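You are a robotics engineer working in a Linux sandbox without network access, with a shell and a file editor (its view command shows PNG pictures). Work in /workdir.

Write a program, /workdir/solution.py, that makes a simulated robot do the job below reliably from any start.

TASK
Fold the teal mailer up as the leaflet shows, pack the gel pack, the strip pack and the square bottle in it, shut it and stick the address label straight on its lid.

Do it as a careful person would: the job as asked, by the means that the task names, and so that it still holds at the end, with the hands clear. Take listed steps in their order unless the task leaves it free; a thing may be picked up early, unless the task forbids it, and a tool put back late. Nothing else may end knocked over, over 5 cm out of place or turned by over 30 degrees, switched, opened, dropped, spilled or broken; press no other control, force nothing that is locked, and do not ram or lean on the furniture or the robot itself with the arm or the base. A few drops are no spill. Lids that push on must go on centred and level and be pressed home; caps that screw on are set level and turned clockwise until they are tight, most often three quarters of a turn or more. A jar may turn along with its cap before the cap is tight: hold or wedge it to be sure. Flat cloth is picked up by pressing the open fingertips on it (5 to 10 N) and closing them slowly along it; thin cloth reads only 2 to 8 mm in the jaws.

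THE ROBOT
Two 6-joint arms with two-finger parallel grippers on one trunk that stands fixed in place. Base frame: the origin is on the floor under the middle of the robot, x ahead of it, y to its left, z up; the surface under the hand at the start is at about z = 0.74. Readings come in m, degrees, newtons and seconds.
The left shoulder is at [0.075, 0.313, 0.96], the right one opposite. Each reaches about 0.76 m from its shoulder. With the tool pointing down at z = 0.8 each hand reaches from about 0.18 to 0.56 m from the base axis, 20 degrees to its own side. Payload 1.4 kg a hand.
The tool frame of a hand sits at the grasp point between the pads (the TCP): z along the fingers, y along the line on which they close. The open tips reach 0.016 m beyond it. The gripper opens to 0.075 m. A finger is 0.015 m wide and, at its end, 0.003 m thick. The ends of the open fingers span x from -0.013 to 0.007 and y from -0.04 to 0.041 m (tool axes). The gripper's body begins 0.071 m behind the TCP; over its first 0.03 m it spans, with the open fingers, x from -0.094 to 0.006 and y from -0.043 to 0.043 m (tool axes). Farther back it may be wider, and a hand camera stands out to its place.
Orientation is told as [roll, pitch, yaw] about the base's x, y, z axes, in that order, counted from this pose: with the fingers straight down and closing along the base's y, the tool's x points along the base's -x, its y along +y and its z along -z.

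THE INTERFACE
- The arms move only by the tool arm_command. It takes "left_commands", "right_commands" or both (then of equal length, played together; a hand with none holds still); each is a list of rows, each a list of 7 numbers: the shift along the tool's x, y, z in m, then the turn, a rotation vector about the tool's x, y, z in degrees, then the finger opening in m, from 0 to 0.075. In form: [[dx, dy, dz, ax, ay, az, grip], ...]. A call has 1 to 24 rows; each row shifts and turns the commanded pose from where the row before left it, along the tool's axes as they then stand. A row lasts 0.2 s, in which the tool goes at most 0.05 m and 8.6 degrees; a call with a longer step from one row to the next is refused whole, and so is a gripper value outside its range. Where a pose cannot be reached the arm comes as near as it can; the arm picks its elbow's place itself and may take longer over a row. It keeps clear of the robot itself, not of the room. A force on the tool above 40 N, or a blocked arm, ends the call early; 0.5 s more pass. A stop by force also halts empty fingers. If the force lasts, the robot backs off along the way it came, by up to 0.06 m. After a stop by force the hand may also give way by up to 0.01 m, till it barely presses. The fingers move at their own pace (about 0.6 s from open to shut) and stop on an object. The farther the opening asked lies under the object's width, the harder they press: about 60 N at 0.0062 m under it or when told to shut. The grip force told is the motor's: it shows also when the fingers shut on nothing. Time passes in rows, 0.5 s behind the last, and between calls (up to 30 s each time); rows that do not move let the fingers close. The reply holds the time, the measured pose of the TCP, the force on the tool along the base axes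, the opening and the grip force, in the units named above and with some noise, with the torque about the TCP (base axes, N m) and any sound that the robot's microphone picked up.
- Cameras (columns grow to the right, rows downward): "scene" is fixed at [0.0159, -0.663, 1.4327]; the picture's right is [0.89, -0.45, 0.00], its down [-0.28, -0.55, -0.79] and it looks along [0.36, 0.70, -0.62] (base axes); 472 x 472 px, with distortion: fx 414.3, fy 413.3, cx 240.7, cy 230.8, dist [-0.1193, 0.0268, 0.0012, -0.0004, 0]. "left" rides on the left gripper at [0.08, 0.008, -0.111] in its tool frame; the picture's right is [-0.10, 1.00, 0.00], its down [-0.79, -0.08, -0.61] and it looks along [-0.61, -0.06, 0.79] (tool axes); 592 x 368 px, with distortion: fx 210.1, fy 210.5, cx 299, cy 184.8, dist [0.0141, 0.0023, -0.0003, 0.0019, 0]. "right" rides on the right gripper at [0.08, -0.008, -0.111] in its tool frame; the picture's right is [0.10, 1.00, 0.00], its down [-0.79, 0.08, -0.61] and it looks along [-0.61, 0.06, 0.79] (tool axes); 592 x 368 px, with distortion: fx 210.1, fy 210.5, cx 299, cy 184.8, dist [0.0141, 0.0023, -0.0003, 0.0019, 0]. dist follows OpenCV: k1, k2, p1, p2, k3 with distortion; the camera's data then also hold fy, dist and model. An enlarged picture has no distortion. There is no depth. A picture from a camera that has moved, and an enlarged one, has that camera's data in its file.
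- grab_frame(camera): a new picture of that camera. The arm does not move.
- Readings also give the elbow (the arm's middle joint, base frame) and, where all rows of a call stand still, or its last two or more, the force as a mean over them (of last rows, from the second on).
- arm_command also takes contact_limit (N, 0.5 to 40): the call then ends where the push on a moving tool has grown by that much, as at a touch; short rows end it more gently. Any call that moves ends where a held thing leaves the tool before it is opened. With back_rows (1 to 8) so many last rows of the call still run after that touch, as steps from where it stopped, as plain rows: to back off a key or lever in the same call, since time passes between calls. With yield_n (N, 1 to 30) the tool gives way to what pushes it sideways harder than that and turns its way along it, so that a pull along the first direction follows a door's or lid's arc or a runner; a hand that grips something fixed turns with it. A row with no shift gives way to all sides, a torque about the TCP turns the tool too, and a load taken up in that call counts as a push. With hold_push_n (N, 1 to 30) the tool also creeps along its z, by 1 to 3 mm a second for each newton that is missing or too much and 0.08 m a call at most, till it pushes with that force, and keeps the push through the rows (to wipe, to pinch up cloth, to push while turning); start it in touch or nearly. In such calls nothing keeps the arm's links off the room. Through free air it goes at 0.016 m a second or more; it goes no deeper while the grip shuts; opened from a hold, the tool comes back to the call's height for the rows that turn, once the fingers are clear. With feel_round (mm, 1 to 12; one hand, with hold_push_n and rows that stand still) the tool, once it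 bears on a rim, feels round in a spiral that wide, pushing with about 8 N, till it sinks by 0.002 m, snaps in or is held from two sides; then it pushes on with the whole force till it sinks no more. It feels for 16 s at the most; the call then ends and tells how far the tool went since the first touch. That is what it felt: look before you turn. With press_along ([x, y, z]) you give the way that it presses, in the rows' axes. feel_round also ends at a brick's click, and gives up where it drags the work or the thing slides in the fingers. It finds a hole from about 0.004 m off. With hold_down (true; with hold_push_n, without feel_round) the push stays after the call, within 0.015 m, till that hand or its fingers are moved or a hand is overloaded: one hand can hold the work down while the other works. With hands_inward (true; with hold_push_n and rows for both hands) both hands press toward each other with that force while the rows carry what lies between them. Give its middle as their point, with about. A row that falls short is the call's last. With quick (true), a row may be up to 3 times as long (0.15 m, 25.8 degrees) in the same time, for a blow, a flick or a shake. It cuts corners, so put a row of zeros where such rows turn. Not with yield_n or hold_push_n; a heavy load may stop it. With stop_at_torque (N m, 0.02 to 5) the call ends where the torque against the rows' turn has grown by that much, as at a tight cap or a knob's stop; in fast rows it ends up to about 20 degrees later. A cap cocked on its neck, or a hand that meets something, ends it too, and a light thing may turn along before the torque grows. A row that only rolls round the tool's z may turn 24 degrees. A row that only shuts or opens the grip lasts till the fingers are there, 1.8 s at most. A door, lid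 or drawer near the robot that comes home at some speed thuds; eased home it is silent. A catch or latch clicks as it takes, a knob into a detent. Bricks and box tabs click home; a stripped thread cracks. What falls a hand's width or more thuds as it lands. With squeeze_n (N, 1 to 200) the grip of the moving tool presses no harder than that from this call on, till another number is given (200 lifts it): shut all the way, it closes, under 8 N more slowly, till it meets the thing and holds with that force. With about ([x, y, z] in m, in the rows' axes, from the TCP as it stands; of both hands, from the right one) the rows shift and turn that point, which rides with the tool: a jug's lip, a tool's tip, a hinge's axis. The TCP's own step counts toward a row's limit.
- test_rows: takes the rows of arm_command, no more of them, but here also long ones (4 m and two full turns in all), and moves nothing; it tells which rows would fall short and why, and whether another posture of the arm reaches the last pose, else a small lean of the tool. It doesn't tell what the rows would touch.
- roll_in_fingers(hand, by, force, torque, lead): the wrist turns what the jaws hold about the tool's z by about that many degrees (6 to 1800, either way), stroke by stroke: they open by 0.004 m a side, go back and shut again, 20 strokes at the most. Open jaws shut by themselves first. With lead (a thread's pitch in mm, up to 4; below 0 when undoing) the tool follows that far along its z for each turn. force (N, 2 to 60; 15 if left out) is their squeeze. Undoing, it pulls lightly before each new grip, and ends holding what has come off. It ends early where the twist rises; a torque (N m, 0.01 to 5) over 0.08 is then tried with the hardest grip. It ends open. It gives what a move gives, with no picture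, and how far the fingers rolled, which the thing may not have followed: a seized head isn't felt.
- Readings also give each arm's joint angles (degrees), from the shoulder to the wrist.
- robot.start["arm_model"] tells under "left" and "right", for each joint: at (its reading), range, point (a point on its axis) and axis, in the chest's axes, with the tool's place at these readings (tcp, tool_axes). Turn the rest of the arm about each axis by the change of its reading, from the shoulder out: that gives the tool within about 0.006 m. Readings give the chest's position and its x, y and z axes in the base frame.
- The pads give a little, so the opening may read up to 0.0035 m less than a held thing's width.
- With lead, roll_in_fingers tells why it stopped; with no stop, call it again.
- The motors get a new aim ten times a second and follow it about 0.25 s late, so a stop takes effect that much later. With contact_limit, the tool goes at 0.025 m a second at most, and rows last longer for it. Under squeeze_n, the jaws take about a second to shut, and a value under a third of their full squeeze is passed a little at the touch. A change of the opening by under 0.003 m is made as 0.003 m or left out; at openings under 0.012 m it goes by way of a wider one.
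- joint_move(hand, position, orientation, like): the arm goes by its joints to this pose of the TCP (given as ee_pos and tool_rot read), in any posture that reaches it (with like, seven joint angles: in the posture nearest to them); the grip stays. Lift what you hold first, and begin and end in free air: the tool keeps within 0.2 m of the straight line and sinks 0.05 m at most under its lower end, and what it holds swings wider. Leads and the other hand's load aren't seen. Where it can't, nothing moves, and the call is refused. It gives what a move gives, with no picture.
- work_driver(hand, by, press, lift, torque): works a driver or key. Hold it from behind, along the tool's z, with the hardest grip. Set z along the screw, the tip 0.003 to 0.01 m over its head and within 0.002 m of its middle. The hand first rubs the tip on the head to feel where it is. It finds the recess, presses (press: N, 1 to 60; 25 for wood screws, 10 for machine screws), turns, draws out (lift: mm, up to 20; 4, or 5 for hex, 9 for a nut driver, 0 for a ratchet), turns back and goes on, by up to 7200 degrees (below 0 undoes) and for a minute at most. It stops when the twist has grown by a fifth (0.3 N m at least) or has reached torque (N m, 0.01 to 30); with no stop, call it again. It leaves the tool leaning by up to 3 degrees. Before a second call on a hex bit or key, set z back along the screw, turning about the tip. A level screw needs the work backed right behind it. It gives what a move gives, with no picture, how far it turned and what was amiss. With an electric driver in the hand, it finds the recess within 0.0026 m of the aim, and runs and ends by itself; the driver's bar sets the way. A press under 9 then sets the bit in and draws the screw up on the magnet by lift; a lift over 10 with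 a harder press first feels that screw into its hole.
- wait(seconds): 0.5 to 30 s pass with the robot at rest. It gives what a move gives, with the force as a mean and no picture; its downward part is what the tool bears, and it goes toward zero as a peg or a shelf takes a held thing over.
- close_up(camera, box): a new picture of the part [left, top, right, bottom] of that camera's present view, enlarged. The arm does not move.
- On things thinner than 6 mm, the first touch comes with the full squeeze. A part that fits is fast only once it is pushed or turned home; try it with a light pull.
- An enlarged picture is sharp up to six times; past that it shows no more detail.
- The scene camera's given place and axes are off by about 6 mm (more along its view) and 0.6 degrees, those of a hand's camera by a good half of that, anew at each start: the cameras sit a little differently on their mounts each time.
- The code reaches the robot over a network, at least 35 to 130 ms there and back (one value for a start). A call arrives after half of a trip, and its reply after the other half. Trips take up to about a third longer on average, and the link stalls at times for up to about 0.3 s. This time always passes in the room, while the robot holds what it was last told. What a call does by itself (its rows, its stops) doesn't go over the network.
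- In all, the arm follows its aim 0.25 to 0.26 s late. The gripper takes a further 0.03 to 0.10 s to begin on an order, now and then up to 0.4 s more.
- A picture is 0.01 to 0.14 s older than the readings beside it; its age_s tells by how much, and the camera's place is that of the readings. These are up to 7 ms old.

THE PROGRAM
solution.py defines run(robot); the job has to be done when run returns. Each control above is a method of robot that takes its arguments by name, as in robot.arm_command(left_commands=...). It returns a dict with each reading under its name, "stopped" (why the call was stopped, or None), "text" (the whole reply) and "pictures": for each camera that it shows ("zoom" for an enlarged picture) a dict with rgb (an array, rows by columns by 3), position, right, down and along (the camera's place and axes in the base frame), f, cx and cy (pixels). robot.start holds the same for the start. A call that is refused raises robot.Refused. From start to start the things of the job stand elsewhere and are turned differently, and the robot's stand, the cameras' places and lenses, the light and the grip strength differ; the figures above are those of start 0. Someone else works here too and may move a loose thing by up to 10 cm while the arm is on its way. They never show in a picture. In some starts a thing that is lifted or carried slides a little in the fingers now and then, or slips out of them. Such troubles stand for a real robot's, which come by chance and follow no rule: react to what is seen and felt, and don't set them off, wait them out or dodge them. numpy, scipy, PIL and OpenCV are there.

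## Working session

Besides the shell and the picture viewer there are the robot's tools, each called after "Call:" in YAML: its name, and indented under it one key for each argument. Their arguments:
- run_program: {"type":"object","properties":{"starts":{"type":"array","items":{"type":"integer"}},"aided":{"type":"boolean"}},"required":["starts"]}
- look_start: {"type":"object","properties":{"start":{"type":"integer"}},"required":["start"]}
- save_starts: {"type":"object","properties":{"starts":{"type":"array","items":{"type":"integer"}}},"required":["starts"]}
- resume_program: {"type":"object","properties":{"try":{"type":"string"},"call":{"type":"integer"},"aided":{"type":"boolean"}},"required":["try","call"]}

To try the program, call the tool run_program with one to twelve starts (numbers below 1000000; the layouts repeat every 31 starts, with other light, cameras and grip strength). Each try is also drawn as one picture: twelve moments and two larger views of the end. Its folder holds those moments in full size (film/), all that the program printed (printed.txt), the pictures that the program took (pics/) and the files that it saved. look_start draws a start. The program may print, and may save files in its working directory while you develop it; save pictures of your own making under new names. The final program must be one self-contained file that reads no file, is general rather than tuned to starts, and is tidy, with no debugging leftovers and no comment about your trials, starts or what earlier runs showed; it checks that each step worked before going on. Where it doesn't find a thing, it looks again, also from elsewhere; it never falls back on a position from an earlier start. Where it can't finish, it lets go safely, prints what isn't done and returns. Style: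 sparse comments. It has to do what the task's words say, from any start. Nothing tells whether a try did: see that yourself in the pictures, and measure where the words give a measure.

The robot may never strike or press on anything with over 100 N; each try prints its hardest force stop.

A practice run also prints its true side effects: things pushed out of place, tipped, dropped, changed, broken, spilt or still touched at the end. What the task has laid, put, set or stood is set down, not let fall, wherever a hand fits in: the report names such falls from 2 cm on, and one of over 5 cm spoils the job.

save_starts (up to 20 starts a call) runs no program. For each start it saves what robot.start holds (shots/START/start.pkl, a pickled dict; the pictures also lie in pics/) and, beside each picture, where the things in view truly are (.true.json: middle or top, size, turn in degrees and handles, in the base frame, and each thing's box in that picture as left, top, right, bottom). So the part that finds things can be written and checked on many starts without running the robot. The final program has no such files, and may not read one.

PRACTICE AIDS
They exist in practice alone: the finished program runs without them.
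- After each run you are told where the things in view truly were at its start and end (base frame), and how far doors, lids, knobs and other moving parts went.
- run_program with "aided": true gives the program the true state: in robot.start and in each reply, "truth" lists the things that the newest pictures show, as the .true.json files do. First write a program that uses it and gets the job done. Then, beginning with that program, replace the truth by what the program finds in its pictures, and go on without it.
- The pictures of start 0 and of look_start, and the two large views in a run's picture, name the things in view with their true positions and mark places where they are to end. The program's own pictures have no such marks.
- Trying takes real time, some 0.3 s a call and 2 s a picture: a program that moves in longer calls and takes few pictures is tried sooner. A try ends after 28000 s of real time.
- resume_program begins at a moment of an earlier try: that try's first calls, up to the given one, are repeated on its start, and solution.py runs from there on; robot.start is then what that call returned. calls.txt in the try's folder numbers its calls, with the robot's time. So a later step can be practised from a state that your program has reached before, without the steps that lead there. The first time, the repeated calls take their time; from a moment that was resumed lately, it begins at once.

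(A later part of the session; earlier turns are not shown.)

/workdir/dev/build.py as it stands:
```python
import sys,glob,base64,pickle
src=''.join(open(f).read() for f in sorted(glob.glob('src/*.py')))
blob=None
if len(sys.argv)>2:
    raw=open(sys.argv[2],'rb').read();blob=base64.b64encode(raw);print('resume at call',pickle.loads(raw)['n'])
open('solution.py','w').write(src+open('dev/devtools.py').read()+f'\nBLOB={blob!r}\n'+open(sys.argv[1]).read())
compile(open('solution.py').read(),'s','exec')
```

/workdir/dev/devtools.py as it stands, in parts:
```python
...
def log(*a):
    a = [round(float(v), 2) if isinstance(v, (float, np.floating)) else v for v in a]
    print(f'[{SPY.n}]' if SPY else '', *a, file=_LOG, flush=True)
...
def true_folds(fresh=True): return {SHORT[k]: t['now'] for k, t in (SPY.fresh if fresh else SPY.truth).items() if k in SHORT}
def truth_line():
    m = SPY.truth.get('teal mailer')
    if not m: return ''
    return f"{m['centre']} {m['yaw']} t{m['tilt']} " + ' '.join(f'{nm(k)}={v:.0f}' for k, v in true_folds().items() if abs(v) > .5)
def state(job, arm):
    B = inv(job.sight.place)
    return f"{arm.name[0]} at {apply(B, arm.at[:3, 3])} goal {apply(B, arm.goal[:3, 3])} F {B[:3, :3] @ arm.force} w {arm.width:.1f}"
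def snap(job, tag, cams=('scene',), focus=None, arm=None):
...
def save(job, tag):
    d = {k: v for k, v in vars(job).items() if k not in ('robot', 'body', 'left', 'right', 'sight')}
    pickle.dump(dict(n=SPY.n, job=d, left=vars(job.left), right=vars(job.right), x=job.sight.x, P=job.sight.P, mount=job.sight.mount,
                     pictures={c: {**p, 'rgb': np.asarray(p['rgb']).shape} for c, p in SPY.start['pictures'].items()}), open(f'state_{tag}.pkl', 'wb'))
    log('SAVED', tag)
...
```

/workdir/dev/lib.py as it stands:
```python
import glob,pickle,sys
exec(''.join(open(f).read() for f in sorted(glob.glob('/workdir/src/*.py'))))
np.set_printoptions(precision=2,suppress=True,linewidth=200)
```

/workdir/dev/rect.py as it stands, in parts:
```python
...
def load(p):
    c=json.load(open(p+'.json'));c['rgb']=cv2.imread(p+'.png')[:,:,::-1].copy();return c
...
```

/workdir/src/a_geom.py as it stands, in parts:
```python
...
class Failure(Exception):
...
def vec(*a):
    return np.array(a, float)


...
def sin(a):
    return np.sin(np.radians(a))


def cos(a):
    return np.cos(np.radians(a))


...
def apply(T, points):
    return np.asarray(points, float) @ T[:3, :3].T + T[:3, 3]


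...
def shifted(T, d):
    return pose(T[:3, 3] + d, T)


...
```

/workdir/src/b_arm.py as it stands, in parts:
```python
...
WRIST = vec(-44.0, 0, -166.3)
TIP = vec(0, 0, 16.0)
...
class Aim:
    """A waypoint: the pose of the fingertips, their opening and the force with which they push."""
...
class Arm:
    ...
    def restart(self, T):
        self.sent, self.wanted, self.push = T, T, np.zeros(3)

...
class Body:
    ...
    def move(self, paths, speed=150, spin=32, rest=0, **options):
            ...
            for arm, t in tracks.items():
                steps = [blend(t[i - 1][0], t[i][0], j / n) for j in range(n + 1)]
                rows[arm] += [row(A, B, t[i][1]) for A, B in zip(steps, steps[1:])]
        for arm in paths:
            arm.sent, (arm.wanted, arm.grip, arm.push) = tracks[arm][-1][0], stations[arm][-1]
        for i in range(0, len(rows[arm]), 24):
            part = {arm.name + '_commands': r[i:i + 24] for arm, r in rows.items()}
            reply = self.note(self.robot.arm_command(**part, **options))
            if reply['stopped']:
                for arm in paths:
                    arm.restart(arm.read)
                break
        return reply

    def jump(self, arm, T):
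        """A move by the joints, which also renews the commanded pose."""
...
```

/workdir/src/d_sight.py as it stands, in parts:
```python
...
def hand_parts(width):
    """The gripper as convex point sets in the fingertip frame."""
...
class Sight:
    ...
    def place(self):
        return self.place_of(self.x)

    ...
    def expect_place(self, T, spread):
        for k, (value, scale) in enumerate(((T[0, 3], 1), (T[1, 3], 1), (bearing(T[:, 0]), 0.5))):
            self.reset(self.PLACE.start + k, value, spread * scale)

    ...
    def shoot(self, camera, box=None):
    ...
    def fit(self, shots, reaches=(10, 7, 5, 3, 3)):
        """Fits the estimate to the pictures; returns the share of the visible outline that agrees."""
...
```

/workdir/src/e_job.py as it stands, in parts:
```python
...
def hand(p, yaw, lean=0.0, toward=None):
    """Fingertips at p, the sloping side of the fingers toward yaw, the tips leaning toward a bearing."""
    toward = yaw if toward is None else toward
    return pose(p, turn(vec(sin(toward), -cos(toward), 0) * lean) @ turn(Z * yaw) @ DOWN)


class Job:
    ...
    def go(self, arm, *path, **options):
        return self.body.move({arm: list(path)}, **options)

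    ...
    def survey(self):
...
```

```bash
cd /workdir; cat > dev/t.py <<'E'
exec(open('dev/lib.py').read())
import re
for o in pickle.load(open('runs/021_start21/probe.pkl','rb')):
    y,z,yaw,lean,tw,t=o
    if 'body' not in t: continue
    d=float(re.search(r'short by ([\d.]+) m',t).group(1))*1000
    T=hand((100+d,y,z),yaw,lean,tw)
    P=[apply(T,p) for p in hand_parts(0)]
    s=''
    for k,n in ((0,'body'),(1,'motor'),(2,'cam'),(7,'fin'),(11,'fin2')):
        p=P[k];i=p[:,0].argmin();s+=f' {n} {p[i,0]:.0f}@{p[i,2]:.0f}/{p[:,2].min():.0f}'
    print(o[:5],round(100+d),s,'wrist',apply(T,WRIST-TIP).round())
E
python3 dev/t.py
```

```text
(-300, 735, 0, 0, 0) 255  body 249@852/815 motor 267@950/852 cam 155@885/850 fin 249@797/797 fin2 249@797/797 wrist [ 299. -300.  917.]
(-300, 735, 90, 0, 0) 228  body 180@852/815 motor 196@950/852 cam 206@885/850 fin 200@815/797 fin2 228@797/797 wrist [ 228. -256.  917.]
(-300, 735, -60, 0, 0) 225  body 180@852/815 motor 203@950/852 cam 156@885/850 fin 222@797/797 fin2 198@815/797 wrist [ 247. -338.  917.]
(-300, 735, 45, 30, 45) 277  body 198@833/801 motor 186@927/842 cam 147@815/785 fin 225@801/786 fin2 245@801/786 wrist [ 239. -338.  915.]
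(-300, 735, 0, 50, 90) 268  body 262@773/750 motor 280@849/786 cam 168@815/792 fin 262@775/775 fin2 262@775/754 wrist [ 312. -440.  852.]
(-300, 790, 0, 0, 0) 223  body 217@907/870 motor 235@1005/907 cam 123@940/905 fin 217@852/852 fin2 217@852/852 wrist [ 267. -300.  972.]
(-300, 790, 90, 0, 0) 225  body 177@907/870 motor 193@1005/907 cam 203@940/905 fin 197@870/852 fin2 225@852/852 wrist [ 225. -256.  972.]
(-300, 790, -60, 0, 0) 222  body 177@907/870 motor 200@1005/907 cam 153@940/905 fin 219@852/852 fin2 195@870/852 wrist [ 244. -338.  972.]
(-300, 790, 45, 30, 45) 277  body 198@888/856 motor 186@982/897 cam 147@870/840 fin 225@856/841 fin2 245@856/841 wrist [ 239. -338.  970.]
(-300, 790, 0, 45, 0) 336  body 249@868/842 motor 192@951/881 cam 159@825/801 fin 275@842/830 fin2 275@842/830 wrist [ 238. -300.  950.]
(-300, 790, 0, 50, 90) 256  body 250@828/805 motor 268@904/841 cam 156@870/847 fin 250@830/830 fin2 250@830/809 wrist [ 300. -440.  907.]
(-300, 860, 0, 0, 0) 224  body 218@977/940 motor 236@1075/977 cam 124@1010/975 fin 218@922/922 fin2 218@922/922 wrist [ 268. -300. 1042.]
(-300, 860, 90, 0, 0) 188  body 140@977/940 motor 156@1075/977 cam 166@1010/975 fin 160@940/922 fin2 188@922/922 wrist [ 188. -256. 1042.]
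(-300, 860, -60, 0, 0) 201  body 156@977/940 motor 179@1075/977 cam 132@1010/975 fin 198@922/922 fin2 174@940/922 wrist [ 223. -338. 1042.]
(-300, 860, 45, 30, 45) 198  body 119@958/926 motor 107@1052/967 cam 68@940/910 fin 146@926/911 fin2 166@926/911 wrist [ 160. -338. 1040.]
(-300, 860, 0, 45, 0) 275  body 188@938/912 motor 131@1021/951 cam 98@895/871 fin 214@912/900 fin2 214@912/900 wrist [ 177. -300. 1020.]
(-300, 860, 90, 45, 0) 274  body 157@909/883 motor 99@989/920 cam 152@951/926 fin 198@897/885 fin2 217@917/904 wrist [ 145. -256.  989.]
(-300, 860, 0, 50, 90) 172  body 166@898/875 motor 184@974/911 cam 72@940/917 fin 166@900/900 fin2 166@900/879 wrist [ 216. -440.  977.]
(-150, 735, 0, 0, 0) 255  body 249@852/815 motor 267@950/852 cam 155@885/850 fin 249@797/797 fin2 249@797/797 wrist [ 299. -150.  917.]
(-150, 735, 90, 0, 0) 228  body 180@852/815 motor 196@950/852 cam 206@885/850 fin 200@815/797 fin2 228@797/797 wrist [ 228. -106.  917.]
(-150, 735, -60, 0, 0) 225  body 180@852/815 motor 203@950/852 cam 156@885/850 fin 222@797/797 fin2 198@815/797 wrist [ 247. -188.  917.]
(-150, 735, 45, 30, 45) 277  body 198@833/801 motor 186@927/842 cam 147@815/785 fin 225@801/786 fin2 245@801/786 wrist [ 239. -188.  915.]
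(-150, 735, 0, 45, 0) 308  body 221@813/787 motor 164@896/826 cam 131@770/746 fin 247@787/775 fin2 247@787/775 wrist [ 210. -150.  895.]
(-150, 735, 90, 45, 0) 328  body 211@784/758 motor 153@864/795 cam 206@826/801 fin 252@772/760 fin2 271@792/779 wrist [ 199. -106.  864.]
(-150, 735, 90, 45, 90) 226  body 178@884/787 motor 194@941/826 cam 204@794/746 fin 198@858/775 fin2 226@844/775 wrist [ 226. -248.  895.]
(-150, 735, 0, 50, 90) 268  body 262@773/750 motor 280@849/786 cam 168@815/792 fin 262@775/775 fin2 262@775/754 wrist [ 312. -290.  852.]
(-150, 790, 0, 0, 0) 173  body 167@907/870 motor 185@1005/907 cam 73@940/905 fin 167@852/852 fin2 167@852/852 wrist [ 217. -150.  972.]
(-150, 790, 90, 0, 0) 225  body 177@907/870 motor 193@1005/907 cam 203@940/905 fin 197@870/852 fin2 225@852/852 wrist [ 225. -106.  972.]
(-150, 790, -60, 0, 0) 222  body 177@907/870 motor 200@1005/907 cam 153@940/905 fin 219@852/852 fin2 195@870/852 wrist [ 244. -188.  972.]
(-150, 790, 45, 30, 45) 277  body 198@888/856 motor 186@982/897 cam 147@870/840 fin 225@856/841 fin2 245@856/841 wrist [ 239. -188.  970.]
(-150, 790, 0, 45, 0) 335  body 248@868/842 motor 191@951/881 cam 158@825/801 fin 274@842/830 fin2 274@842/830 wrist [ 237. -150.  950.]
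(-150, 790, 90, 45, 0) 270  body 153@839/813 motor 95@919/850 cam 148@881/856 fin 194@827/815 fin2 213@847/834 wrist [ 141. -106.  919.]
(-150, 790, 90, 45, 90) 226  body 178@939/842 motor 194@996/881 cam 204@849/801 fin 198@913/830 fin2 226@899/830 wrist [ 226. -248.  950.]
(-150, 790, 0, 50, 90) 257  body 251@828/805 motor 269@904/841 cam 157@870/847 fin 251@830/830 fin2 251@830/809 wrist [ 301. -290.  907.]
(-150, 860, 0, 0, 0) 170  body 164@977/940 motor 182@1075/977 cam 70@1010/975 fin 164@922/922 fin2 164@922/922 wrist [ 214. -150. 1042.]
(-150, 860, -60, 0, 0) 201  body 156@977/940 motor 179@1075/977 cam 132@1010/975 fin 198@922/922 fin2 174@940/922 wrist [ 223. -188. 1042.]
(-150, 860, 45, 30, 45) 222  body 143@958/926 motor 131@1052/967 cam 92@940/910 fin 170@926/911 fin2 190@926/911 wrist [ 184. -188. 1040.]
(-150, 860, 0, 45, 0) 173  body 86@938/912 motor 29@1021/951 cam -4@895/871 fin 112@912/900 fin2 112@912/900 wrist [  75. -150. 1020.]
(-150, 860, 90, 45, 0) 233  body 116@909/883 motor 58@989/920 cam 111@951/926 fin 157@897/885 fin2 176@917/904 wrist [ 104. -106.  989.]
(-150, 860, 90, 45, 90) 194  body 146@1009/912 motor 162@1066/951 cam 172@919/871 fin 166@983/900 fin2 194@969/900 wrist [ 194. -248. 1020.]
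(-150, 860, 0, 50, 90) 213  body 207@898/875 motor 225@974/911 cam 113@940/917 fin 207@900/900 fin2 207@900/879 wrist [ 257. -290.  977.]
(0, 735, 0, 0, 0) 255  body 249@852/815 motor 267@950/852 cam 155@885/850 fin 249@797/797 fin2 249@797/797 wrist [299.   0. 917.]
(0, 735, 90, 0, 0) 228  body 180@852/815 motor 196@950/852 cam 206@885/850 fin 200@815/797 fin2 228@797/797 wrist [228.  44. 917.]
(0, 735, -60, 0, 0) 225  body 180@852/815 motor 203@950/852 cam 156@885/850 fin 222@797/797 fin2 198@815/797 wrist [247. -38. 917.]
(0, 735, 45, 30, 45) 277  body 198@833/801 motor 186@927/842 cam 147@815/785 fin 225@801/786 fin2 245@801/786 wrist [239. -38. 915.]
(0, 735, 0, 45, 0) 310  body 223@813/787 motor 166@896/826 cam 133@770/746 fin 249@787/775 fin2 249@787/775 wrist [212.   0. 895.]
(0, 735, 90, 45, 0) 326  body 209@784/758 motor 151@864/795 cam 204@826/801 fin 250@772/760 fin2 269@792/779 wrist [197.  44. 864.]
(0, 735, 90, 45, 90) 226  body 178@884/787 motor 194@941/826 cam 204@794/746 fin 198@858/775 fin2 226@844/775 wrist [226. -98. 895.]
(0, 735, 0, 50, 90) 267  body 261@773/750 motor 279@849/786 cam 167@815/792 fin 261@775/775 fin2 261@775/754 wrist [ 311. -140.  852.]
(0, 790, 0, 0, 0) 173  body 167@907/870 motor 185@1005/907 cam 73@940/905 fin 167@852/852 fin2 167@852/852 wrist [217.   0. 972.]
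(0, 790, 90, 0, 0) 225  body 177@907/870 motor 193@1005/907 cam 203@940/905 fin 197@870/852 fin2 225@852/852 wrist [225.  44. 972.]
(0, 790, -60, 0, 0) 222  body 177@907/870 motor 200@1005/907 cam 153@940/905 fin 219@852/852 fin2 195@870/852 wrist [244. -38. 972.]
(0, 790, 45, 30, 45) 277  body 198@888/856 motor 186@982/897 cam 147@870/840 fin 225@856/841 fin2 245@856/841 wrist [239. -38. 970.]
(0, 790, 0, 45, 0) 335  body 248@868/842 motor 191@951/881 cam 158@825/801 fin 274@842/830 fin2 274@842/830 wrist [237.   0. 950.]
(0, 790, 90, 45, 0) 270  body 153@839/813 motor 95@919/850 cam 148@881/856 fin 194@827/815 fin2 213@847/834 wrist [141.  44. 919.]
(0, 790, 90, 45, 90) 226  body 178@939/842 motor 194@996/881 cam 204@849/801 fin 198@913/830 fin2 226@899/830 wrist [226. -98. 950.]
(0, 790, 0, 50, 90) 257  body 251@828/805 motor 269@904/841 cam 157@870/847 fin 251@830/830 fin2 251@830/809 wrist [ 301. -140.  907.]
(0, 860, 0, 0, 0) 170  body 164@977/940 motor 182@1075/977 cam 70@1010/975 fin 164@922/922 fin2 164@922/922 wrist [ 214.    0. 1042.]
(0, 860, 45, 30, 45) 198  body 119@958/926 motor 107@1052/967 cam 68@940/910 fin 146@926/911 fin2 166@926/911 wrist [ 160.  -38. 1040.]
(0, 860, 0, 45, 0) 173  body 86@938/912 motor 29@1021/951 cam -4@895/871 fin 112@912/900 fin2 112@912/900 wrist [  75.    0. 1020.]
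(0, 860, 90, 45, 0) 234  body 117@909/883 motor 59@989/920 cam 112@951/926 fin 158@897/885 fin2 177@917/904 wrist [105.  44. 989.]
(0, 860, 90, 45, 90) 191  body 143@1009/912 motor 159@1066/951 cam 169@919/871 fin 163@983/900 fin2 191@969/900 wrist [ 191.  -98. 1020.]
(0, 860, 0, 50, 90) 173  body 167@898/875 motor 185@974/911 cam 73@940/917 fin 167@900/900 fin2 167@900/879 wrist [ 217. -140.  977.]
```

```bash
cd /workdir; cat >> dev/devtools.py <<'E'
import os
START = int(os.getcwd().split('start')[-1]) if 'start' in os.getcwd() else 0
def ang(*names): f = true_folds(); return ','.join(f'{f[n]:.0f}' if n in f else '?' for n in names)
def tf(name): return true_folds(False).get(name, 0)
E
python3 - <<'E'
s=open('/workdir/src/b_arm.py').read()
s=s.replace("""            if reply['stopped']:
                for arm in paths:
                    arm.restart(arm.read)
                break
""","""            if reply['stopped']:
                for arm in paths:
                    arm.restart(arm.read)
                break
            if 'out of reach' in reply['text']:
                raise Failure('a hand cannot reach far enough')
""")
open('/workdir/src/b_arm.py','w').write(s)
E
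cat > exp/e14.py <<'E'
def experiment(job):
    S=job.sight;L,R=job.left,job.right
    job.survey()
    P={14:4,45:7,76:10,107:7}.get(START,7); SP={107:60}.get(START,25)
    def F(x,y,z): return S.place[:3,:3]@vec(x,y,z)
    def H(x,y,z,yaw,lean=0,toward=90): return S.place@hand((x,y,z),yaw,lean,toward)
    T=H(-55,30,3,30,30,10)
    job.go(L,shifted(T,(0,0,40)),T,Aim(T,0,(0,0,-15)));log(state(job,L))
    save(job,'cal')
    def edge(a,lean=0): return H(50,-54-57.3*cos(a)-1.5*sin(a)-3,1.5+57.3*sin(a)-1.5*cos(a),180,lean)
    def face(a,r,lean): return H(50,-54-r*cos(a)-4*sin(a),1.5+r*sin(a)-1.5*cos(a),180,lean)
    def push(a,R_,T_): return F(0,R_*cos(a)+T_*sin(a),-R_*sin(a)+T_*cos(a))
    for k in range(3):
        job.go(R,H(50,-126,50,180),H(50,-126,15,180))
        S.expect_place(S.place,2);S.fit([S.shoot('right')])
        job.go(R,Aim(H(50,-121,0,180),0,F(0,0,-1.5)),Aim(edge(0),0,F(0,2,-1)),Aim(edge(0),0,F(0,P,-.5)),speed=40);log(state(job,R))
        out=[]
        for a in (15,30,45,60):
            job.go(R,*[Aim(edge(b),0,push(b,P,min(b/25,1+b/60))) for b in np.arange(a-10,a+1,5)],speed=SP);out.append(ang('front'))
            if tf('front')<a/3: break
        log('scoop',P,out,state(job,R))
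        job.go(R,shifted(R.at,F(0,-5,5)),H(50,-126,50,180));log('rest',ang('front'),truth_line())
        if tf('front')>7: break
    else: return
    a0=tf('front')
    job.go(R,H(50,-128,25,180,25),H(50,-122,3,180,25))
    job.go(R,*[Aim(face(b,47,25),0,push(b,0,b/35)) for b in np.arange(a0,91,10)],speed=50);log(ang('front'),state(job,R))
    def arc(a1,hold):
        a0=tf('front')
        job.go(R,*[Aim(face(b,47,20),0,push(b,0,min(3.5,(b-20)/25))) for b in np.linspace(min(a0,90),a1,8)],speed=70)
        a=ang('front');st=state(job,R);h=hold
        while h>0: job.robot.wait(seconds=min(30,h));h-=30
        job.go(R,*[face(b,47,20) for b in np.linspace(a1,40,6)],speed=100)
        log('arc',a1,hold,a,'->',ang('front'),st)
    for a1,hold in {14:((120,0),(120,10),(120,30),(120,60),(120,60)),45:((95,0),(95,30),(95,60),(95,120)),76:((178,0),(178,0),(178,10),(178,30)),107:((150,0),(150,0),(150,0),(150,30),(150,30))}[START]: arc(a1,hold)
    job.robot.wait(seconds=30);job.go(R,R.goal,rest=1);log(ang('front'))
    snap(job,'b',('right',))
    save(job,'a')
E
python3 dev/build.py exp/e14.py
```

```text
(no output)
```

Call:
run_program:
  starts: [14,45,76,107]
  aided: true

```text
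start 14: the program ran to its end; ended at 60 s after 42 calls; force stops 0; side effects: wj mailer is still touched; picture: runs/022_start14/film.png
truly, at the start (base frame, m): teal mailer middle [0.434, -0.061, 0.741], turned -91.0 degrees; gel pack middle [0.461, 0.218, 0.748], turned -11.0 degrees; teal mailer inside top [0.438, -0.061, 0.743], turned -91.0 degrees; strip pack middle [0.7, 0.185, 0.748], turned -162.0 degrees; square bottle middle [0.574, 0.184, 0.755], turned 133.0 degrees; address label middle [0.658, -0.382, 0.815], turned -76.0 degrees; teal mailer right front ear middle [0.35, -0.178, 0.741], turned to -0.0 degrees (shut 90.0, open 0.0); teal mailer front wall middle [0.351, -0.059, 0.741], turned to -0.0 degrees (shut 90.0, open 0.0); teal mailer left front ear middle [0.354, 0.06, 0.741], turned to -0.0 degrees (shut 90.0, open 0.0); teal mailer right outer wall middle [0.431, -0.188, 0.741], turned to -0.0 degrees (shut 90.0, open 0.0); teal mailer right wall top middle [0.431, -0.22, 0.741], turned to 0.0 degrees (shut 90.0, open 0.0); teal mailer left inner wall middle [0.437, 0.131, 0.741], turned to 0.0 degrees (shut 90.0, open 0.0); teal mailer left wall top middle [0.437, 0.099, 0.741], turned to 0.0 degrees (shut 90.0, open 0.0); teal mailer right inner wall middle [0.43, -0.252, 0.741], turned to 0.0 degrees (shut 90.0, open 0.0); teal mailer left outer wall middle [0.436, 0.067, 0.741], turned to -0.0 degrees (shut 90.0, open 0.0); teal mailer right back ear middle [0.513, -0.181, 0.741], turned to 0.0 degrees (shut 90.0, open 0.0)
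truly, at the end (base frame, m): teal mailer middle [0.438, -0.062, 0.741], turned -89.0 degrees; gel pack middle [0.461, 0.218, 0.748], turned -11.0 degrees; teal mailer inside top [0.442, -0.062, 0.743], turned -89.0 degrees; strip pack middle [0.7, 0.185, 0.748], turned -162.0 degrees; square bottle middle [0.574, 0.184, 0.755], turned 133.0 degrees; address label middle [0.658, -0.382, 0.815], turned -76.0 degrees; teal mailer left outer wall middle [0.436, 0.066, 0.742], turned to 0.0 degrees (shut 90.0, open 0.0); teal mailer left back ear middle [0.517, 0.058, 0.742], turned to 0.0 degrees (shut 90.0, open 0.0); teal mailer back wall middle [0.521, -0.06, 0.741], turned to 0.0 degrees (shut 90.0, open 0.0); teal mailer front wall middle [0.355, -0.063, 0.742], turned to 0.6 degrees (shut 90.0, open 0.0); teal mailer left wall top middle [0.435, 0.098, 0.742], turned to -0.0 degrees (shut 90.0, open 0.0); teal mailer right front ear middle [0.358, -0.182, 0.742], turned to -0.0 degrees (shut 90.0, open 0.0); teal mailer left front ear middle [0.354, 0.056, 0.742], turned to -0.0 degrees (shut 90.0, open 0.0); teal mailer left inner wall middle [0.435, 0.13, 0.742], turned to -0.0 degrees (shut 90.0, open 0.0); teal mailer left lid wing middle [0.601, 0.049, 0.742], turned to 0.0 degrees (shut 90.0, open 0.0); teal mailer lid middle [0.602, -0.059, 0.742], turned to -0.0 degrees (shut 90.0, open 0.0)
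truly, parts that move: teal mailer right front ear turns from 90 (shut) to 0 (open) degrees: -0 at the start, -0 to -0 on the way, -0 at the end; teal mailer front wall turns from 90 (shut) to 0 (open) degrees: -0 at the start, -0 to 1.3 on the way, 0.6 at the end; teal mailer left front ear turns from 90 (shut) to 0 (open) degrees: -0 at the start, -0 to -0 on the way, -0 at the end; teal mailer right outer wall turns from 90 (shut) to 0 (open) degrees: -0 at the start, -0 to -0 on the way, 0 at the end; teal mailer right wall top turns from 90 (shut) to 0 (open) degrees: 0 at the start, 0 to 0 on the way, 0 at the end; teal mailer left inner wall turns from 90 (shut) to 0 (open) degrees: 0 at the start, 0 to 0 on the way, -0 at the end; teal mailer left wall top turns from 90 (shut) to 0 (open) degrees: 0 at the start, 0 to 0 on the way, -0 at the end; teal mailer right inner wall turns from 90 (shut) to 0 (open) degrees: 0 at the start, 0 to 0 on the way, 0 at the end

start 45: the program ran to its end; ended at 60 s after 40 calls; force stops 0; side effects: wj mailer is still touched; picture: runs/022_start45/film.png
truly, at the start (base frame, m): teal mailer middle [0.434, -0.061, 0.741], turned -91.0 degrees; gel pack middle [0.461, 0.218, 0.748], turned -11.0 degrees; teal mailer inside top [0.438, -0.061, 0.743], turned -91.0 degrees; strip pack middle [0.7, 0.185, 0.748], turned -162.0 degrees; square bottle middle [0.574, 0.184, 0.755], turned 133.0 degrees; address label middle [0.658, -0.382, 0.815], turned -76.0 degrees; teal mailer front wall middle [0.351, -0.059, 0.741], turned to -0.0 degrees (shut 90.0, open 0.0); teal mailer right front ear middle [0.35, -0.178, 0.741], turned to -0.0 degrees (shut 90.0, open 0.0); teal mailer right outer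 wall middle [0.431, -0.188, 0.741], turned to -0.0 degrees (shut 90.0, open 0.0); teal mailer right wall top middle [0.431, -0.22, 0.741], turned to 0.0 degrees (shut 90.0, open 0.0); manifold lid middle [0.443, 0.674, 0.765], turned -90.0 degrees; teal mailer left front ear middle [0.354, 0.06, 0.741], turned to -0.0 degrees (shut 90.0, open 0.0); teal mailer right inner wall middle [0.43, -0.252, 0.741], turned to 0.0 degrees (shut 90.0, open 0.0); teal mailer back wall middle [0.517, -0.062, 0.741], turned to -0.0 degrees (shut 90.0, open 0.0); teal mailer right back ear middle [0.513, -0.181, 0.741], turned to 0.0 degrees (shut 90.0, open 0.0); teal mailer left outer wall middle [0.436, 0.067, 0.741], turned to -0.0 degrees (shut 90.0, open 0.0)
truly, at the end (base frame, m): teal mailer middle [0.453, -0.064, 0.741], turned -81.0 degrees; gel pack middle [0.461, 0.218, 0.748], turned -11.0 degrees; teal mailer inside top [0.457, -0.063, 0.743], turned -81.0 degrees; strip pack middle [0.7, 0.185, 0.748], turned -162.0 degrees; square bottle middle [0.574, 0.184, 0.755], turned 133.0 degrees; address label middle [0.658, -0.382, 0.815], turned -76.0 degrees; teal mailer left outer wall middle [0.433, 0.062, 0.742], turned to 0.0 degrees (shut 90.0, open 0.0); teal mailer left back ear middle [0.515, 0.066, 0.742], turned to 0.0 degrees (shut 90.0, open 0.0); teal mailer back wall middle [0.535, -0.051, 0.742], turned to 0.0 degrees (shut 90.0, open 0.0); teal mailer front wall middle [0.371, -0.076, 0.742], turned to 0.2 degrees (shut 90.0, open 0.0); teal mailer left wall top middle [0.429, 0.094, 0.742], turned to -0.0 degrees (shut 90.0, open 0.0); teal mailer left front ear middle [0.354, 0.041, 0.742], turned to -0.0 degrees (shut 90.0, open 0.0); teal mailer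 right front ear middle [0.39, -0.194, 0.742], turned to -0.0 degrees (shut 90.0, open 0.0); teal mailer left inner wall middle [0.424, 0.126, 0.742], turned to -0.0 degrees (shut 90.0, open 0.0); teal mailer left lid wing middle [0.599, 0.068, 0.742], turned to 0.0 degrees (shut 90.0, open 0.0); teal mailer lid middle [0.615, -0.039, 0.742], turned to -0.0 degrees (shut 90.0, open 0.0)
truly, parts that move: teal mailer front wall turns from 90 (shut) to 0 (open) degrees: -0 at the start, -0 to 1.5 on the way, 0.2 at the end; teal mailer right front ear turns from 90 (shut) to 0 (open) degrees: -0 at the start, -0 to -0 on the way, -0 at the end; teal mailer right outer wall turns from 90 (shut) to 0 (open) degrees: -0 at the start, -0 to -0 on the way, 0 at the end; teal mailer right wall top turns from 90 (shut) to 0 (open) degrees: 0 at the start, 0 to 0 on the way, 0 at the end; teal mailer left front ear turns from 90 (shut) to 0 (open) degrees: -0 at the start, -0 to -0 on the way, -0 at the end; teal mailer right inner wall turns from 90 (shut) to 0 (open) degrees: 0 at the start, 0 to 0 on the way, 0 at the end; teal mailer back wall turns from 90 (shut) to 0 (open) degrees: -0 at the start, -0 to -0 on the way, 0 at the end; teal mailer right back ear turns from 90 (shut) to 0 (open) degrees: 0 at the start, 0 to 0 on the way, -0 at the end

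start 76: the program ran to its end; ended at 62 s after 40 calls; force stops 0; side effects: wj mailer is still touched; picture: runs/022_start76/film.png
truly, at the start (base frame, m): teal mailer middle [0.434, -0.061, 0.741], turned -91.0 degrees; gel pack middle [0.461, 0.218, 0.748], turned -11.0 degrees; teal mailer inside top [0.438, -0.061, 0.743], turned -91.0 degrees; strip pack middle [0.7, 0.185, 0.748], turned -162.0 degrees; square bottle middle [0.573, 0.184, 0.755], turned 133.0 degrees; address label middle [0.658, -0.382, 0.815], turned -76.0 degrees; teal mailer front wall middle [0.351, -0.059, 0.741], turned to -0.0 degrees (shut 90.0, open 0.0); teal mailer right front ear middle [0.35, -0.178, 0.741], turned to -0.0 degrees (shut 90.0, open 0.0); teal mailer right outer wall middle [0.431, -0.188, 0.741], turned to -0.0 degrees (shut 90.0, open 0.0); teal mailer right wall top middle [0.431, -0.22, 0.741], turned to 0.0 degrees (shut 90.0, open 0.0); manifold lid middle [0.443, 0.674, 0.765], turned -90.0 degrees; teal mailer left front ear middle [0.354, 0.06, 0.741], turned to -0.0 degrees (shut 90.0, open 0.0); teal mailer right inner wall middle [0.43, -0.252, 0.741], turned to 0.0 degrees (shut 90.0, open 0.0); teal mailer back wall middle [0.517, -0.062, 0.741], turned to -0.0 degrees (shut 90.0, open 0.0); teal mailer right back ear middle [0.513, -0.181, 0.741], turned to 0.0 degrees (shut 90.0, open 0.0); teal mailer left outer wall middle [0.436, 0.067, 0.741], turned to -0.0 degrees (shut 90.0, open 0.0)
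truly, at the end (base frame, m): teal mailer middle [0.457, -0.066, 0.741], turned -78.0 degrees; gel pack middle [0.461, 0.218, 0.748], turned -11.0 degrees; teal mailer inside top [0.461, -0.065, 0.743], turned -78.0 degrees; strip pack middle [0.7, 0.185, 0.748], turned -162.0 degrees; square bottle middle [0.573, 0.184, 0.755], turned 133.0 degrees; address label middle [0.658, -0.382, 0.815], turned -76.0 degrees; teal mailer left outer wall middle [0.431, 0.059, 0.742], turned to 0.0 degrees (shut 90.0, open 0.0); teal mailer left back ear middle [0.512, 0.067, 0.742], turned to 0.0 degrees (shut 90.0, open 0.0); teal mailer back wall middle [0.539, -0.048, 0.742], turned to 0.0 degrees (shut 90.0, open 0.0); teal mailer front wall middle [0.377, -0.083, 0.742], turned to 0.4 degrees (shut 90.0, open 0.0); teal mailer left wall top middle [0.424, 0.09, 0.742], turned to -0.0 degrees (shut 90.0, open 0.0); teal mailer left front ear middle [0.353, 0.033, 0.742], turned to 0.0 degrees (shut 90.0, open 0.0); teal mailer left inner wall middle [0.417, 0.122, 0.742], turned to -0.0 degrees (shut 90.0, open 0.0); teal mailer left lid wing middle [0.596, 0.075, 0.742], turned to 0.0 degrees (shut 90.0, open 0.0); teal mailer right front ear middle [0.403, -0.199, 0.742], turned to -0.0 degrees (shut 90.0, open 0.0); teal mailer lid middle [0.618, -0.031, 0.742], turned to -0.0 degrees (shut 90.0, open 0.0)
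truly, parts that move: teal mailer front wall turns from 90 (shut) to 0 (open) degrees: -0 at the start, -0 to 0.4 on the way, 0.4 at the end; teal mailer right front ear turns from 90 (shut) to 0 (open) degrees: -0 at the start, -0 to -0 on the way, -0 at the end; teal mailer right outer wall turns from 90 (shut) to 0 (open) degrees: -0 at the start, -0 to -0 on the way, 0 at the end; teal mailer right wall top turns from 90 (shut) to 0 (open) degrees: 0 at the start, 0 to 0 on the way, 0 at the end; teal mailer left front ear turns from 90 (shut) to 0 (open) degrees: -0 at the start, -0 to -0 on the way, 0 at the end; teal mailer right inner wall turns from 90 (shut) to 0 (open) degrees: 0 at the start, 0 to 0 on the way, 0 at the end; teal mailer back wall turns from 90 (shut) to 0 (open) degrees: -0 at the start, -0 to -0 on the way, 0 at the end; teal mailer right back ear turns from 90 (shut) to 0 (open) degrees: 0 at the start, 0 to 0 on the way, 0 at the end

start 107: the program ran to its end; ended at 60 s after 40 calls; force stops 0; side effects: wj mailer is still touched; picture: runs/022_start107/film.png
truly, at the start (base frame, m): teal mailer middle [0.434, -0.061, 0.741], turned -91.0 degrees; gel pack middle [0.461, 0.218, 0.748], turned -11.0 degrees; teal mailer inside top [0.438, -0.061, 0.743], turned -91.0 degrees; strip pack middle [0.7, 0.185, 0.748], turned -162.0 degrees; square bottle middle [0.574, 0.184, 0.755], turned 133.0 degrees; address label middle [0.658, -0.382, 0.815], turned -76.0 degrees; teal mailer right front ear middle [0.35, -0.178, 0.741], turned to -0.0 degrees (shut 90.0, open 0.0); teal mailer front wall middle [0.351, -0.059, 0.741], turned to -0.0 degrees (shut 90.0, open 0.0); teal mailer right outer wall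 middle [0.431, -0.188, 0.741], turned to -0.0 degrees (shut 90.0, open 0.0); teal mailer right wall top middle [0.431, -0.22, 0.741], turned to 0.0 degrees (shut 90.0, open 0.0); teal mailer right inner wall middle [0.43, -0.252, 0.741], turned to 0.0 degrees (shut 90.0, open 0.0); teal mailer left front ear middle [0.354, 0.06, 0.741], turned to -0.0 degrees (shut 90.0, open 0.0); teal mailer right back ear middle [0.513, -0.181, 0.741], turned to 0.0 degrees (shut 90.0, open 0.0); teal mailer back wall middle [0.517, -0.062, 0.741], turned to -0.0 degrees (shut 90.0, open 0.0); manifold lid middle [0.443, 0.674, 0.765], turned -90.0 degrees; teal mailer left outer wall middle [0.436, 0.067, 0.741], turned to -0.0 degrees (shut 90.0, open 0.0)
truly, at the end (base frame, m): teal mailer middle [0.446, -0.064, 0.741], turned -85.0 degrees; gel pack middle [0.461, 0.218, 0.748], turned -11.0 degrees; teal mailer inside top [0.45, -0.063, 0.743], turned -85.0 degrees; strip pack middle [0.7, 0.185, 0.748], turned -162.0 degrees; square bottle middle [0.574, 0.184, 0.755], turned 133.0 degrees; address label middle [0.658, -0.382, 0.815], turned -76.0 degrees; teal mailer left outer wall middle [0.434, 0.063, 0.742], turned to 0.0 degrees (shut 90.0, open 0.0); teal mailer left back ear middle [0.516, 0.062, 0.742], turned to 0.0 degrees (shut 90.0, open 0.0); teal mailer back wall middle [0.529, -0.056, 0.742], turned to 0.0 degrees (shut 90.0, open 0.0); teal mailer front wall middle [0.364, -0.071, 0.742], turned to 1.1 degrees (shut 90.0, open 0.0); teal mailer left wall top middle [0.431, 0.095, 0.742], turned to -0.0 degrees (shut 90.0, open 0.0); teal mailer right front ear middle [0.376, -0.189, 0.742], turned to 0.0 degrees (shut 90.0, open 0.0); teal mailer left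 front ear middle [0.354, 0.047, 0.742], turned to 0.0 degrees (shut 90.0, open 0.0); teal mailer left inner wall middle [0.428, 0.127, 0.742], turned to -0.0 degrees (shut 90.0, open 0.0); teal mailer left lid wing middle [0.6, 0.059, 0.742], turned to 0.0 degrees (shut 90.0, open 0.0); teal mailer lid middle [0.61, -0.049, 0.742], turned to -0.0 degrees (shut 90.0, open 0.0)
truly, parts that move: teal mailer right front ear turns from 90 (shut) to 0 (open) degrees: -0 at the start, -0 to -0 on the way, 0 at the end; teal mailer front wall turns from 90 (shut) to 0 (open) degrees: -0 at the start, -0 to 2 on the way, 1.1 at the end; teal mailer right outer wall turns from 90 (shut) to 0 (open) degrees: -0 at the start, -0 to -0 on the way, 0 at the end; teal mailer right wall top turns from 90 (shut) to 0 (open) degrees: 0 at the start, 0 to 0 on the way, 0 at the end; teal mailer right inner wall turns from 90 (shut) to 0 (open) degrees: 0 at the start, 0 to 0 on the way, 0 at the end; teal mailer left front ear turns from 90 (shut) to 0 (open) degrees: -0 at the start, -0 to -0 on the way, 0 at the end; teal mailer right back ear turns from 90 (shut) to 0 (open) degrees: 0 at the start, 0 to 0 on the way, -0 at the end; teal mailer back wall turns from 90 (shut) to 0 (open) degrees: -0 at the start, -0 to -0 on the way, 0 at the end
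```

```bash
cd /workdir; cat > dev/logs.sh <<'E'
#!/bin/bash
# usage: logs.sh [grep -v pattern]; logs of the newest run
cd /workdir; n=$(ls runs | sort | tail -1 | cut -d_ -f1); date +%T
for d in runs/${n}_*; do echo "== $d"; grep -Ev "${1:-\] (calib|fit|blank) }" $d/log.txt | cut -c1-${W:-220}; done
E
chmod +x dev/logs.sh; dev/logs.sh
```

```text
19:13:38
== runs/022_start107
[25] l at [-58.2  28.4  -0.3] goal [-55.  30.   3.] F [  1.4   0.  -16.4] w 0.0
[25] SAVED cal
[28] r at [  58.1 -102.     1.6] goal [  50.  -114.3    0. ] F [-1.6  4.9 -0.4] w 0.0
[29] scoop 7 ['1'] r at [ 30.7 -70.4  24.1] goal [  50.  -112.7   14.9] F [0.1 0.9 0.6] w 0.0
[30] rest 1 [0.441, -0.062, 0.741] -88.0 t0 front=1
[33] r at [ 51.2 -96.6   2.1] goal [  50.  -114.3    0. ] F [-0.9  4.2 -0.3] w 0.0
[34] scoop 7 ['1'] r at [ 32.4 -72.6  22.8] goal [  50.  -112.7   14.9] F [0.2 0.8 1.6] w 0.0
[35] rest 1 [0.445, -0.063, 0.741] -85.0 t0 front=1
[38] r at [ 46.6 -95.3   1.5] goal [  50.  -114.3   -0. ] F [-0.2  3.6  0.6] w 0.0
[39] scoop 7 ['1'] r at [ 32.3 -71.8  22.6] goal [  50.  -112.7   14.9] F [0.4 0.3 2.6] w 0.0
[40] rest 1 [0.446, -0.064, 0.741] -85.0 t0 front=1
[40] real 75.39 cpu 4.98
== runs/022_start14
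[27] l at [-56.2  25.8  -0.2] goal [-55.  30.   3.] F [  0.9   0.1 -15.7] w 0.0
[27] SAVED cal
[30] r at [  52.  -109.5    0.2] goal [  50.  -114.3   -0. ] F [-0.3  3.3 -0.8] w 0.0
[31] scoop 4 ['1'] r at [ 38.7 -90.   19.3] goal [  50.  -112.7   14.9] F [0.2 0.8 1.6] w 0.0
[32] rest 1 [0.435, -0.061, 0.741] -90.0 t0 front=1
[35] r at [  51.1 -108.5    0.2] goal [  50.  -114.3    0. ] F [-0.1  3.3 -0.7] w 0.0
[36] scoop 4 ['1'] r at [ 38.1 -90.3  19. ] goal [  50.  -112.7   14.9] F [0.2 1.  1.2] w 0.0
[37] rest 1 [0.437, -0.061, 0.741] -90.0 t0 front=1
[40] r at [  50.9 -109.4    0. ] goal [  50.  -114.3    0. ] F [ 0.1  3.2 -0.5] w 0.0
[41] scoop 4 ['1'] r at [ 37.9 -88.1  19.5] goal [  50.  -112.7   14.9] F [0.3 0.7 1.3] w 0.0
[42] rest 1 [0.438, -0.062, 0.741] -89.0 t0 front=1
[42] real 75.87 cpu 4.93
== runs/022_start45
[25] l at [-57.7  26.1  -0.5] goal [-55.  30.   3.] F [  1.   -0.1 -15.7] w 0.0
[25] SAVED cal
[28] r at [  56.3 -103.1    1.2] goal [  50.  -114.3    0. ] F [-1.2  5.  -1.4] w 0.0
[29] scoop 7 ['1'] r at [ 30.3 -70.6  24.6] goal [  50.  -112.7   14.9] F [0.3 0.9 0.4] w 0.0
[30] rest 1 [0.44, -0.062, 0.741] -88.0 t0 front=1
[33] r at [  53.5 -102.1    1.4] goal [  50.  -114.3    0. ] F [-1.   4.9 -0.6] w 0.0
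[34] scoop 7 ['1'] r at [ 30.8 -70.   24.1] goal [  50.  -112.7   14.9] F [0.2 1.  0.6] w 0.0
[35] rest 1 [0.446, -0.063, 0.741] -85.0 t0 front=1
[38] r at [ 39.4 -81.7   4.7] goal [  50.  -114.3   -0. ] F [ 0.   2.4 -0.7] w 0.0
[39] scoop 7 ['0'] r at [ 31.4 -66.6  23. ] goal [  50.  -112.7   14.9] F [ 0.1 -0.2  2.2] w 0.0
[40] rest 0 [0.453, -0.064, 0.741] -81.0 t0 
[40] real 75.76 cpu 4.87
== runs/022_start76
[25] l at [-57.3  27.9  -0. ] goal [-55.  30.   3.] F [  1.2  -0.1 -16. ] w 0.0
[25] SAVED cal
[28] r at [ 32.  -50.4  12.6] goal [  50.  -114.3    0. ] F [-0.2  0.8  1.3] w 0.0
[29] scoop 10 ['0'] r at [ 27.4 -46.6  29. ] goal [  50.  -112.7   14.9] F [-0.3 -0.7  1.9] w 0.0
[30] rest 0 [0.457, -0.066, 0.741] -78.0 t0 
[33] r at [ 29.3 -49.5  14.3] goal [  50.  -114.3    0. ] F [-0.1  0.8  0.1] w 0.0
[34] scoop 10 ['0'] r at [ 26.5 -47.8  28.6] goal [  50.  -112.7   14.9] F [-0.  -0.6  2.3] w 0.0
[35] rest 0 [0.457, -0.066, 0.741] -78.0 t0 
[38] r at [ 25.5 -48.6  13.6] goal [  50.  -114.3   -0. ] F [ 0.1  1.  -0.9] w 0.0
[39] scoop 10 ['0'] r at [ 25.3 -47.5  27.9] goal [  50.  -112.7   14.9] F [ 0.1 -0.6  2.1] w 0.0
[40] rest 0 [0.457, -0.066, 0.741] -78.0 t0 
[40] real 76.79 cpu 4.73
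```

```bash
cd /workdir; cat exp/e9.py; for r in 016 017 018; do echo == $r; grep -v calib runs/${r}_start4/log.txt | cut -c1-250 | head -24; done
```

```text
def experiment(job):
    S=job.sight;L,R=job.left,job.right
    def F(x,z): return S.place[:3,:3]@vec(x,0,z)
    def tip(): return apply(inv(S.place),R.at[:3,3])
    def ang(name): f=true_folds();return ','.join(f'{f.get(n,-9):.0f}' for n in name)
    def scoop(name,y,hinge,edge,push,angles,yaw=90,lean=0,off=3):
        def H(x,y,z): return S.place@hand((x,y,z),yaw,lean,180)
        job.go(R,H(edge+11,y,40),H(edge+11,y,20))
        S.expect_place(S.place,3);S.fit([S.shoot('right')])
        job.go(R,Aim(H(edge+off+5,y,0),0,F(0,-1.5)),Aim(H(edge+off,y,0),0,F(-2,-1)),Aim(H(edge+off,y,0),0,F(-push,-.5)),speed=40)
        r=edge-hinge;out=[f'{tip()[[0,2]]}']
        for a in angles:
            job.go(R,Aim(H(hinge+off+r*cos(a),y,r*sin(a)),0,F(-push*cos(a),-push*sin(a))),speed=30)
            out.append(f"{tip()[[0,2]]}{ang(name)}")
            if true_folds()[name[0]]<2 and a>15: break
        job.go(R,H(edge+15,y,40))
        log(push,yaw,lean,' '.join(out),'rest',ang(name))
    n=[('inner',1),('top',1),('outer',1)]
    for push,yaw,lean,off in((2,90,0,3),(3,90,0,3),(4.5,90,0,3),(3,90,-10,3),(3,90,12,3),(3,15,0,5),(3,15,-12,5),(3,50,0,5),(3,135,0,7)):
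        scoop(n,0,160,218,push,(7,14,21),yaw,lean,off)
    scoop(n,0,160,218,3,(7,14,21,30,40,50,60))
    save(job,'a')
== 016
[8] 2 90 0 [218.9  -1.5] [218.5   5.3]1,1,2 [217.9  12.5]2,2,4 [210.3  20.1]1,1,-0 rest 1,1,-0
[15] 3 90 0 [218.3  -1.2] [218.    5.8]1,2,3 [217.1  12.5]2,3,5 [216.1  18.4]4,4,6 rest 1,1,0
[22] 4.5 90 0 [217.7  -1.5] [217.5   6.2]2,2,2 [216.6  11.8]3,3,3 [215.5  18.2]4,4,5 rest 1,0,0
[29] 3 90 -10 [219.1  -0.7] [218.7   5.5]1,2,2 [217.7  12.1]3,3,4 [216.7  18.2]4,5,5 rest 1,0,-0
[36] 3 90 12 [216.7  -0. ] [216.5   7.7]1,1,3 [211.6  15.4]1,1,0 [209.1  21.3]1,1,0 rest 1,1,0
[43] 3 15 0 [222.1  -1.3] [221.5   6.1]1,1,3 [220.8  12.5]2,3,5 [219.8  19.8]4,4,7 rest 1,0,0
[50] 3 15 -12 [222.9   0.2] [222.3   5.9]1,1,2 [221.5  12.6]2,3,4 [220.3  18.7]4,4,5 rest 1,1,0
[57] 3 50 0 [220.8  -0.8] [220.9   5.8]1,1,3 [220.1  12.8]2,2,5 [219.   18.8]4,4,6 rest 1,1,0
[64] 3 135 0 [221.   -1.1] [221.    5.8]1,1,3 [220.4  11.4]2,2,4 [219.1  19.4]4,4,6 rest 1,1,0
[75] 3 90 0 [216.9  -1.2] [216.9   5.7]1,1,2 [216.   12.8]2,3,4 [215.1  18.5]4,4,6 [213.1  25.9]5,6,8 [210.4  33.7]8,8,9 [207.   40.8]10,11,10 [203.  47.]13,14,11 rest -0,-0,0
[75] SAVED a
[75] real 113.41 cpu 3.07
== 017
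[2] l at [110.6  -2.3   3.1] goal [112.  -0.   3.] F [  1.2  -0.1 -12.7] w 0.0
[12] 4 [218.1  -0.6] [217.2   8.6]4,5,-0F[-3.3  3.8] [214.5  18.4]9,10,-0F[-3.3  3.1] [195.5  28.9]0,-0,0F[-1.   1.5] [187.3  35.2]0,-0,0F[-0.2  3.7] [180.7  42. ]0,-0,0F[-0.2  3.3] [174.9  48.1]0,-0,0F[-0.2  1.6] rest 0,-0,0
[13] -0,0,-0
[14] 15 -0,0,-0 r at [199.5   1.4  14.6] goal [200.3   0.   13.9] F [ 0.4 -0.1  0.8] w 0.0
[15] 40 -0,0,-0 r at [190.4   1.8  31.9] goal [193.1   0.   30. ] F [0.4 0.  1.2] w 0.0
[16] 65 -0,0,-0 r at [173.9   3.2  44. ] goal [179.5  -0.   41.1] F [0.1 0.1 1.1] w 0.0
[17] 90 -0,0,-0 r at [153.7   4.8  48.9] goal [162.   0.  45.] F [-0.6 -0.5 -2.1] w 0.0
[18] l at [37.9 -1.5  2.5] goal [40.  0.  3.] F [  0.7   0.3 -12.3] w 0.0
[19] 115 -0,0,0 r at [135.    4.3  43.8] goal [144.    0.   41.1] F [-0.9 -0.2 -2.8] w 0.0
[20] 140 -0,0,0 r at [121.9   2.7  30.4] goal [128.8   0.   30. ] F [-0.8  0.1 -2.5] w 0.0
[21] 160 -0,0,0 r at [120.6   1.2  14.4] goal [120.6  -0.   17.4] F [-1.  -0.3 -3.2] w 0.0
[22] 185 -0,0,-0 r at [122.5  -0.8   1.2] goal [116.9  -0.   -0.7] F [-2.5 -0.4 -8.5] w 0.0
[23] -0,0,-0 r at [122.5  -1.    1. ] goal [116.9  -0.   -0.7] F [ -3.2  -0.8 -10.7] w 0.0
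[24] a [0.367, -0.01, 0.741] -109.0 t0  | 
[26] held 0 -0,0,-0
[30] held 5 -0,0,-0
[34] held 25 -0,0,-0
[38] held 30 -0,0,-0
[41] -0,0,-0
[42] b [0.367, -0.01, 0.741] -109.0 t0  | 
[42] SAVED a
[42] real 161.11 cpu 1.25
== 018
[2] l at [38.7 -1.8  2.3] goal [40. -0.  3.] F [  1.2  -0.1 -13. ] w 0.0
[5]    0,-0,0 [219.3  14.   -0.2] [227. -14.   0.] [-4.1 -0.  -3.7]
[6]    2,3,4 [217.9  14.   12.8] [225.  -11.   -0.1] [-5.3  3.2 -6.9]
[7]    ! arm_command None ['right hand out of reach, approached as far as the arm can: row 4 (row 4: joint 6 at its end (1 is at the shoulder); short by 0.005 m and 3.0 degrees)']
[7]    0,0,-0 [214.4  14.4  13.3] [218.5 -11.2   0.3] [16.6 -5.8 16.4]
[8]    0,0,0 [210.8  22.5  16.3] [215.7  -5.1   8.8] [-84.5  35.1 -97. ]
[9]    0,0,0 [202.6  -4.2  19.2] [214.4 -30.6  21.3] [-38.6  12.8 -34. ]
[10] a [0.367, -0.011, 0.741] -109.0 t0  | 
[11] 0,0,0 r at [203.5 -16.7  24.1] goal [195.   0.  25.] F [-41.   11.4 -35.5] w 0.0
[12] 0,0,0 r at [188.9  -9.5  26.6] goal [180.   0.  30.] F [-39.6  10.5 -34.3] w 0.0
[13] 0,0,0 r at [174.5 -13.   33.2] goal [165.  -0.  36.] F [-40.8   9.6 -35.3] w 0.0
[14] 0,0,0 r at [156.8 -17.   37. ] goal [150.   0.  38.] F [-31.8   6.7 -31.9] w 0.0
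[15] 0,0,0 r at [141.8 -27.1  29.3] goal [135.   0.  32.] F [-14.8   4.9 -20.8] w 0.0
[16] 0,0,0 r at [127.5 -29.9  16.5] goal [122.  -0.  18.] F [-2.   4.9 -3.4] w 0.0
[17] 0,0,0 r at [122.8 -30.7   3.8] goal [118.   0.   6.] F [1.7 4.8 5.4] w 0.0
[18] b [0.367, -0.011, 0.741] -109.0 t0  | 
[18] SAVED a
[18] real 38.01 cpu 1.1
```

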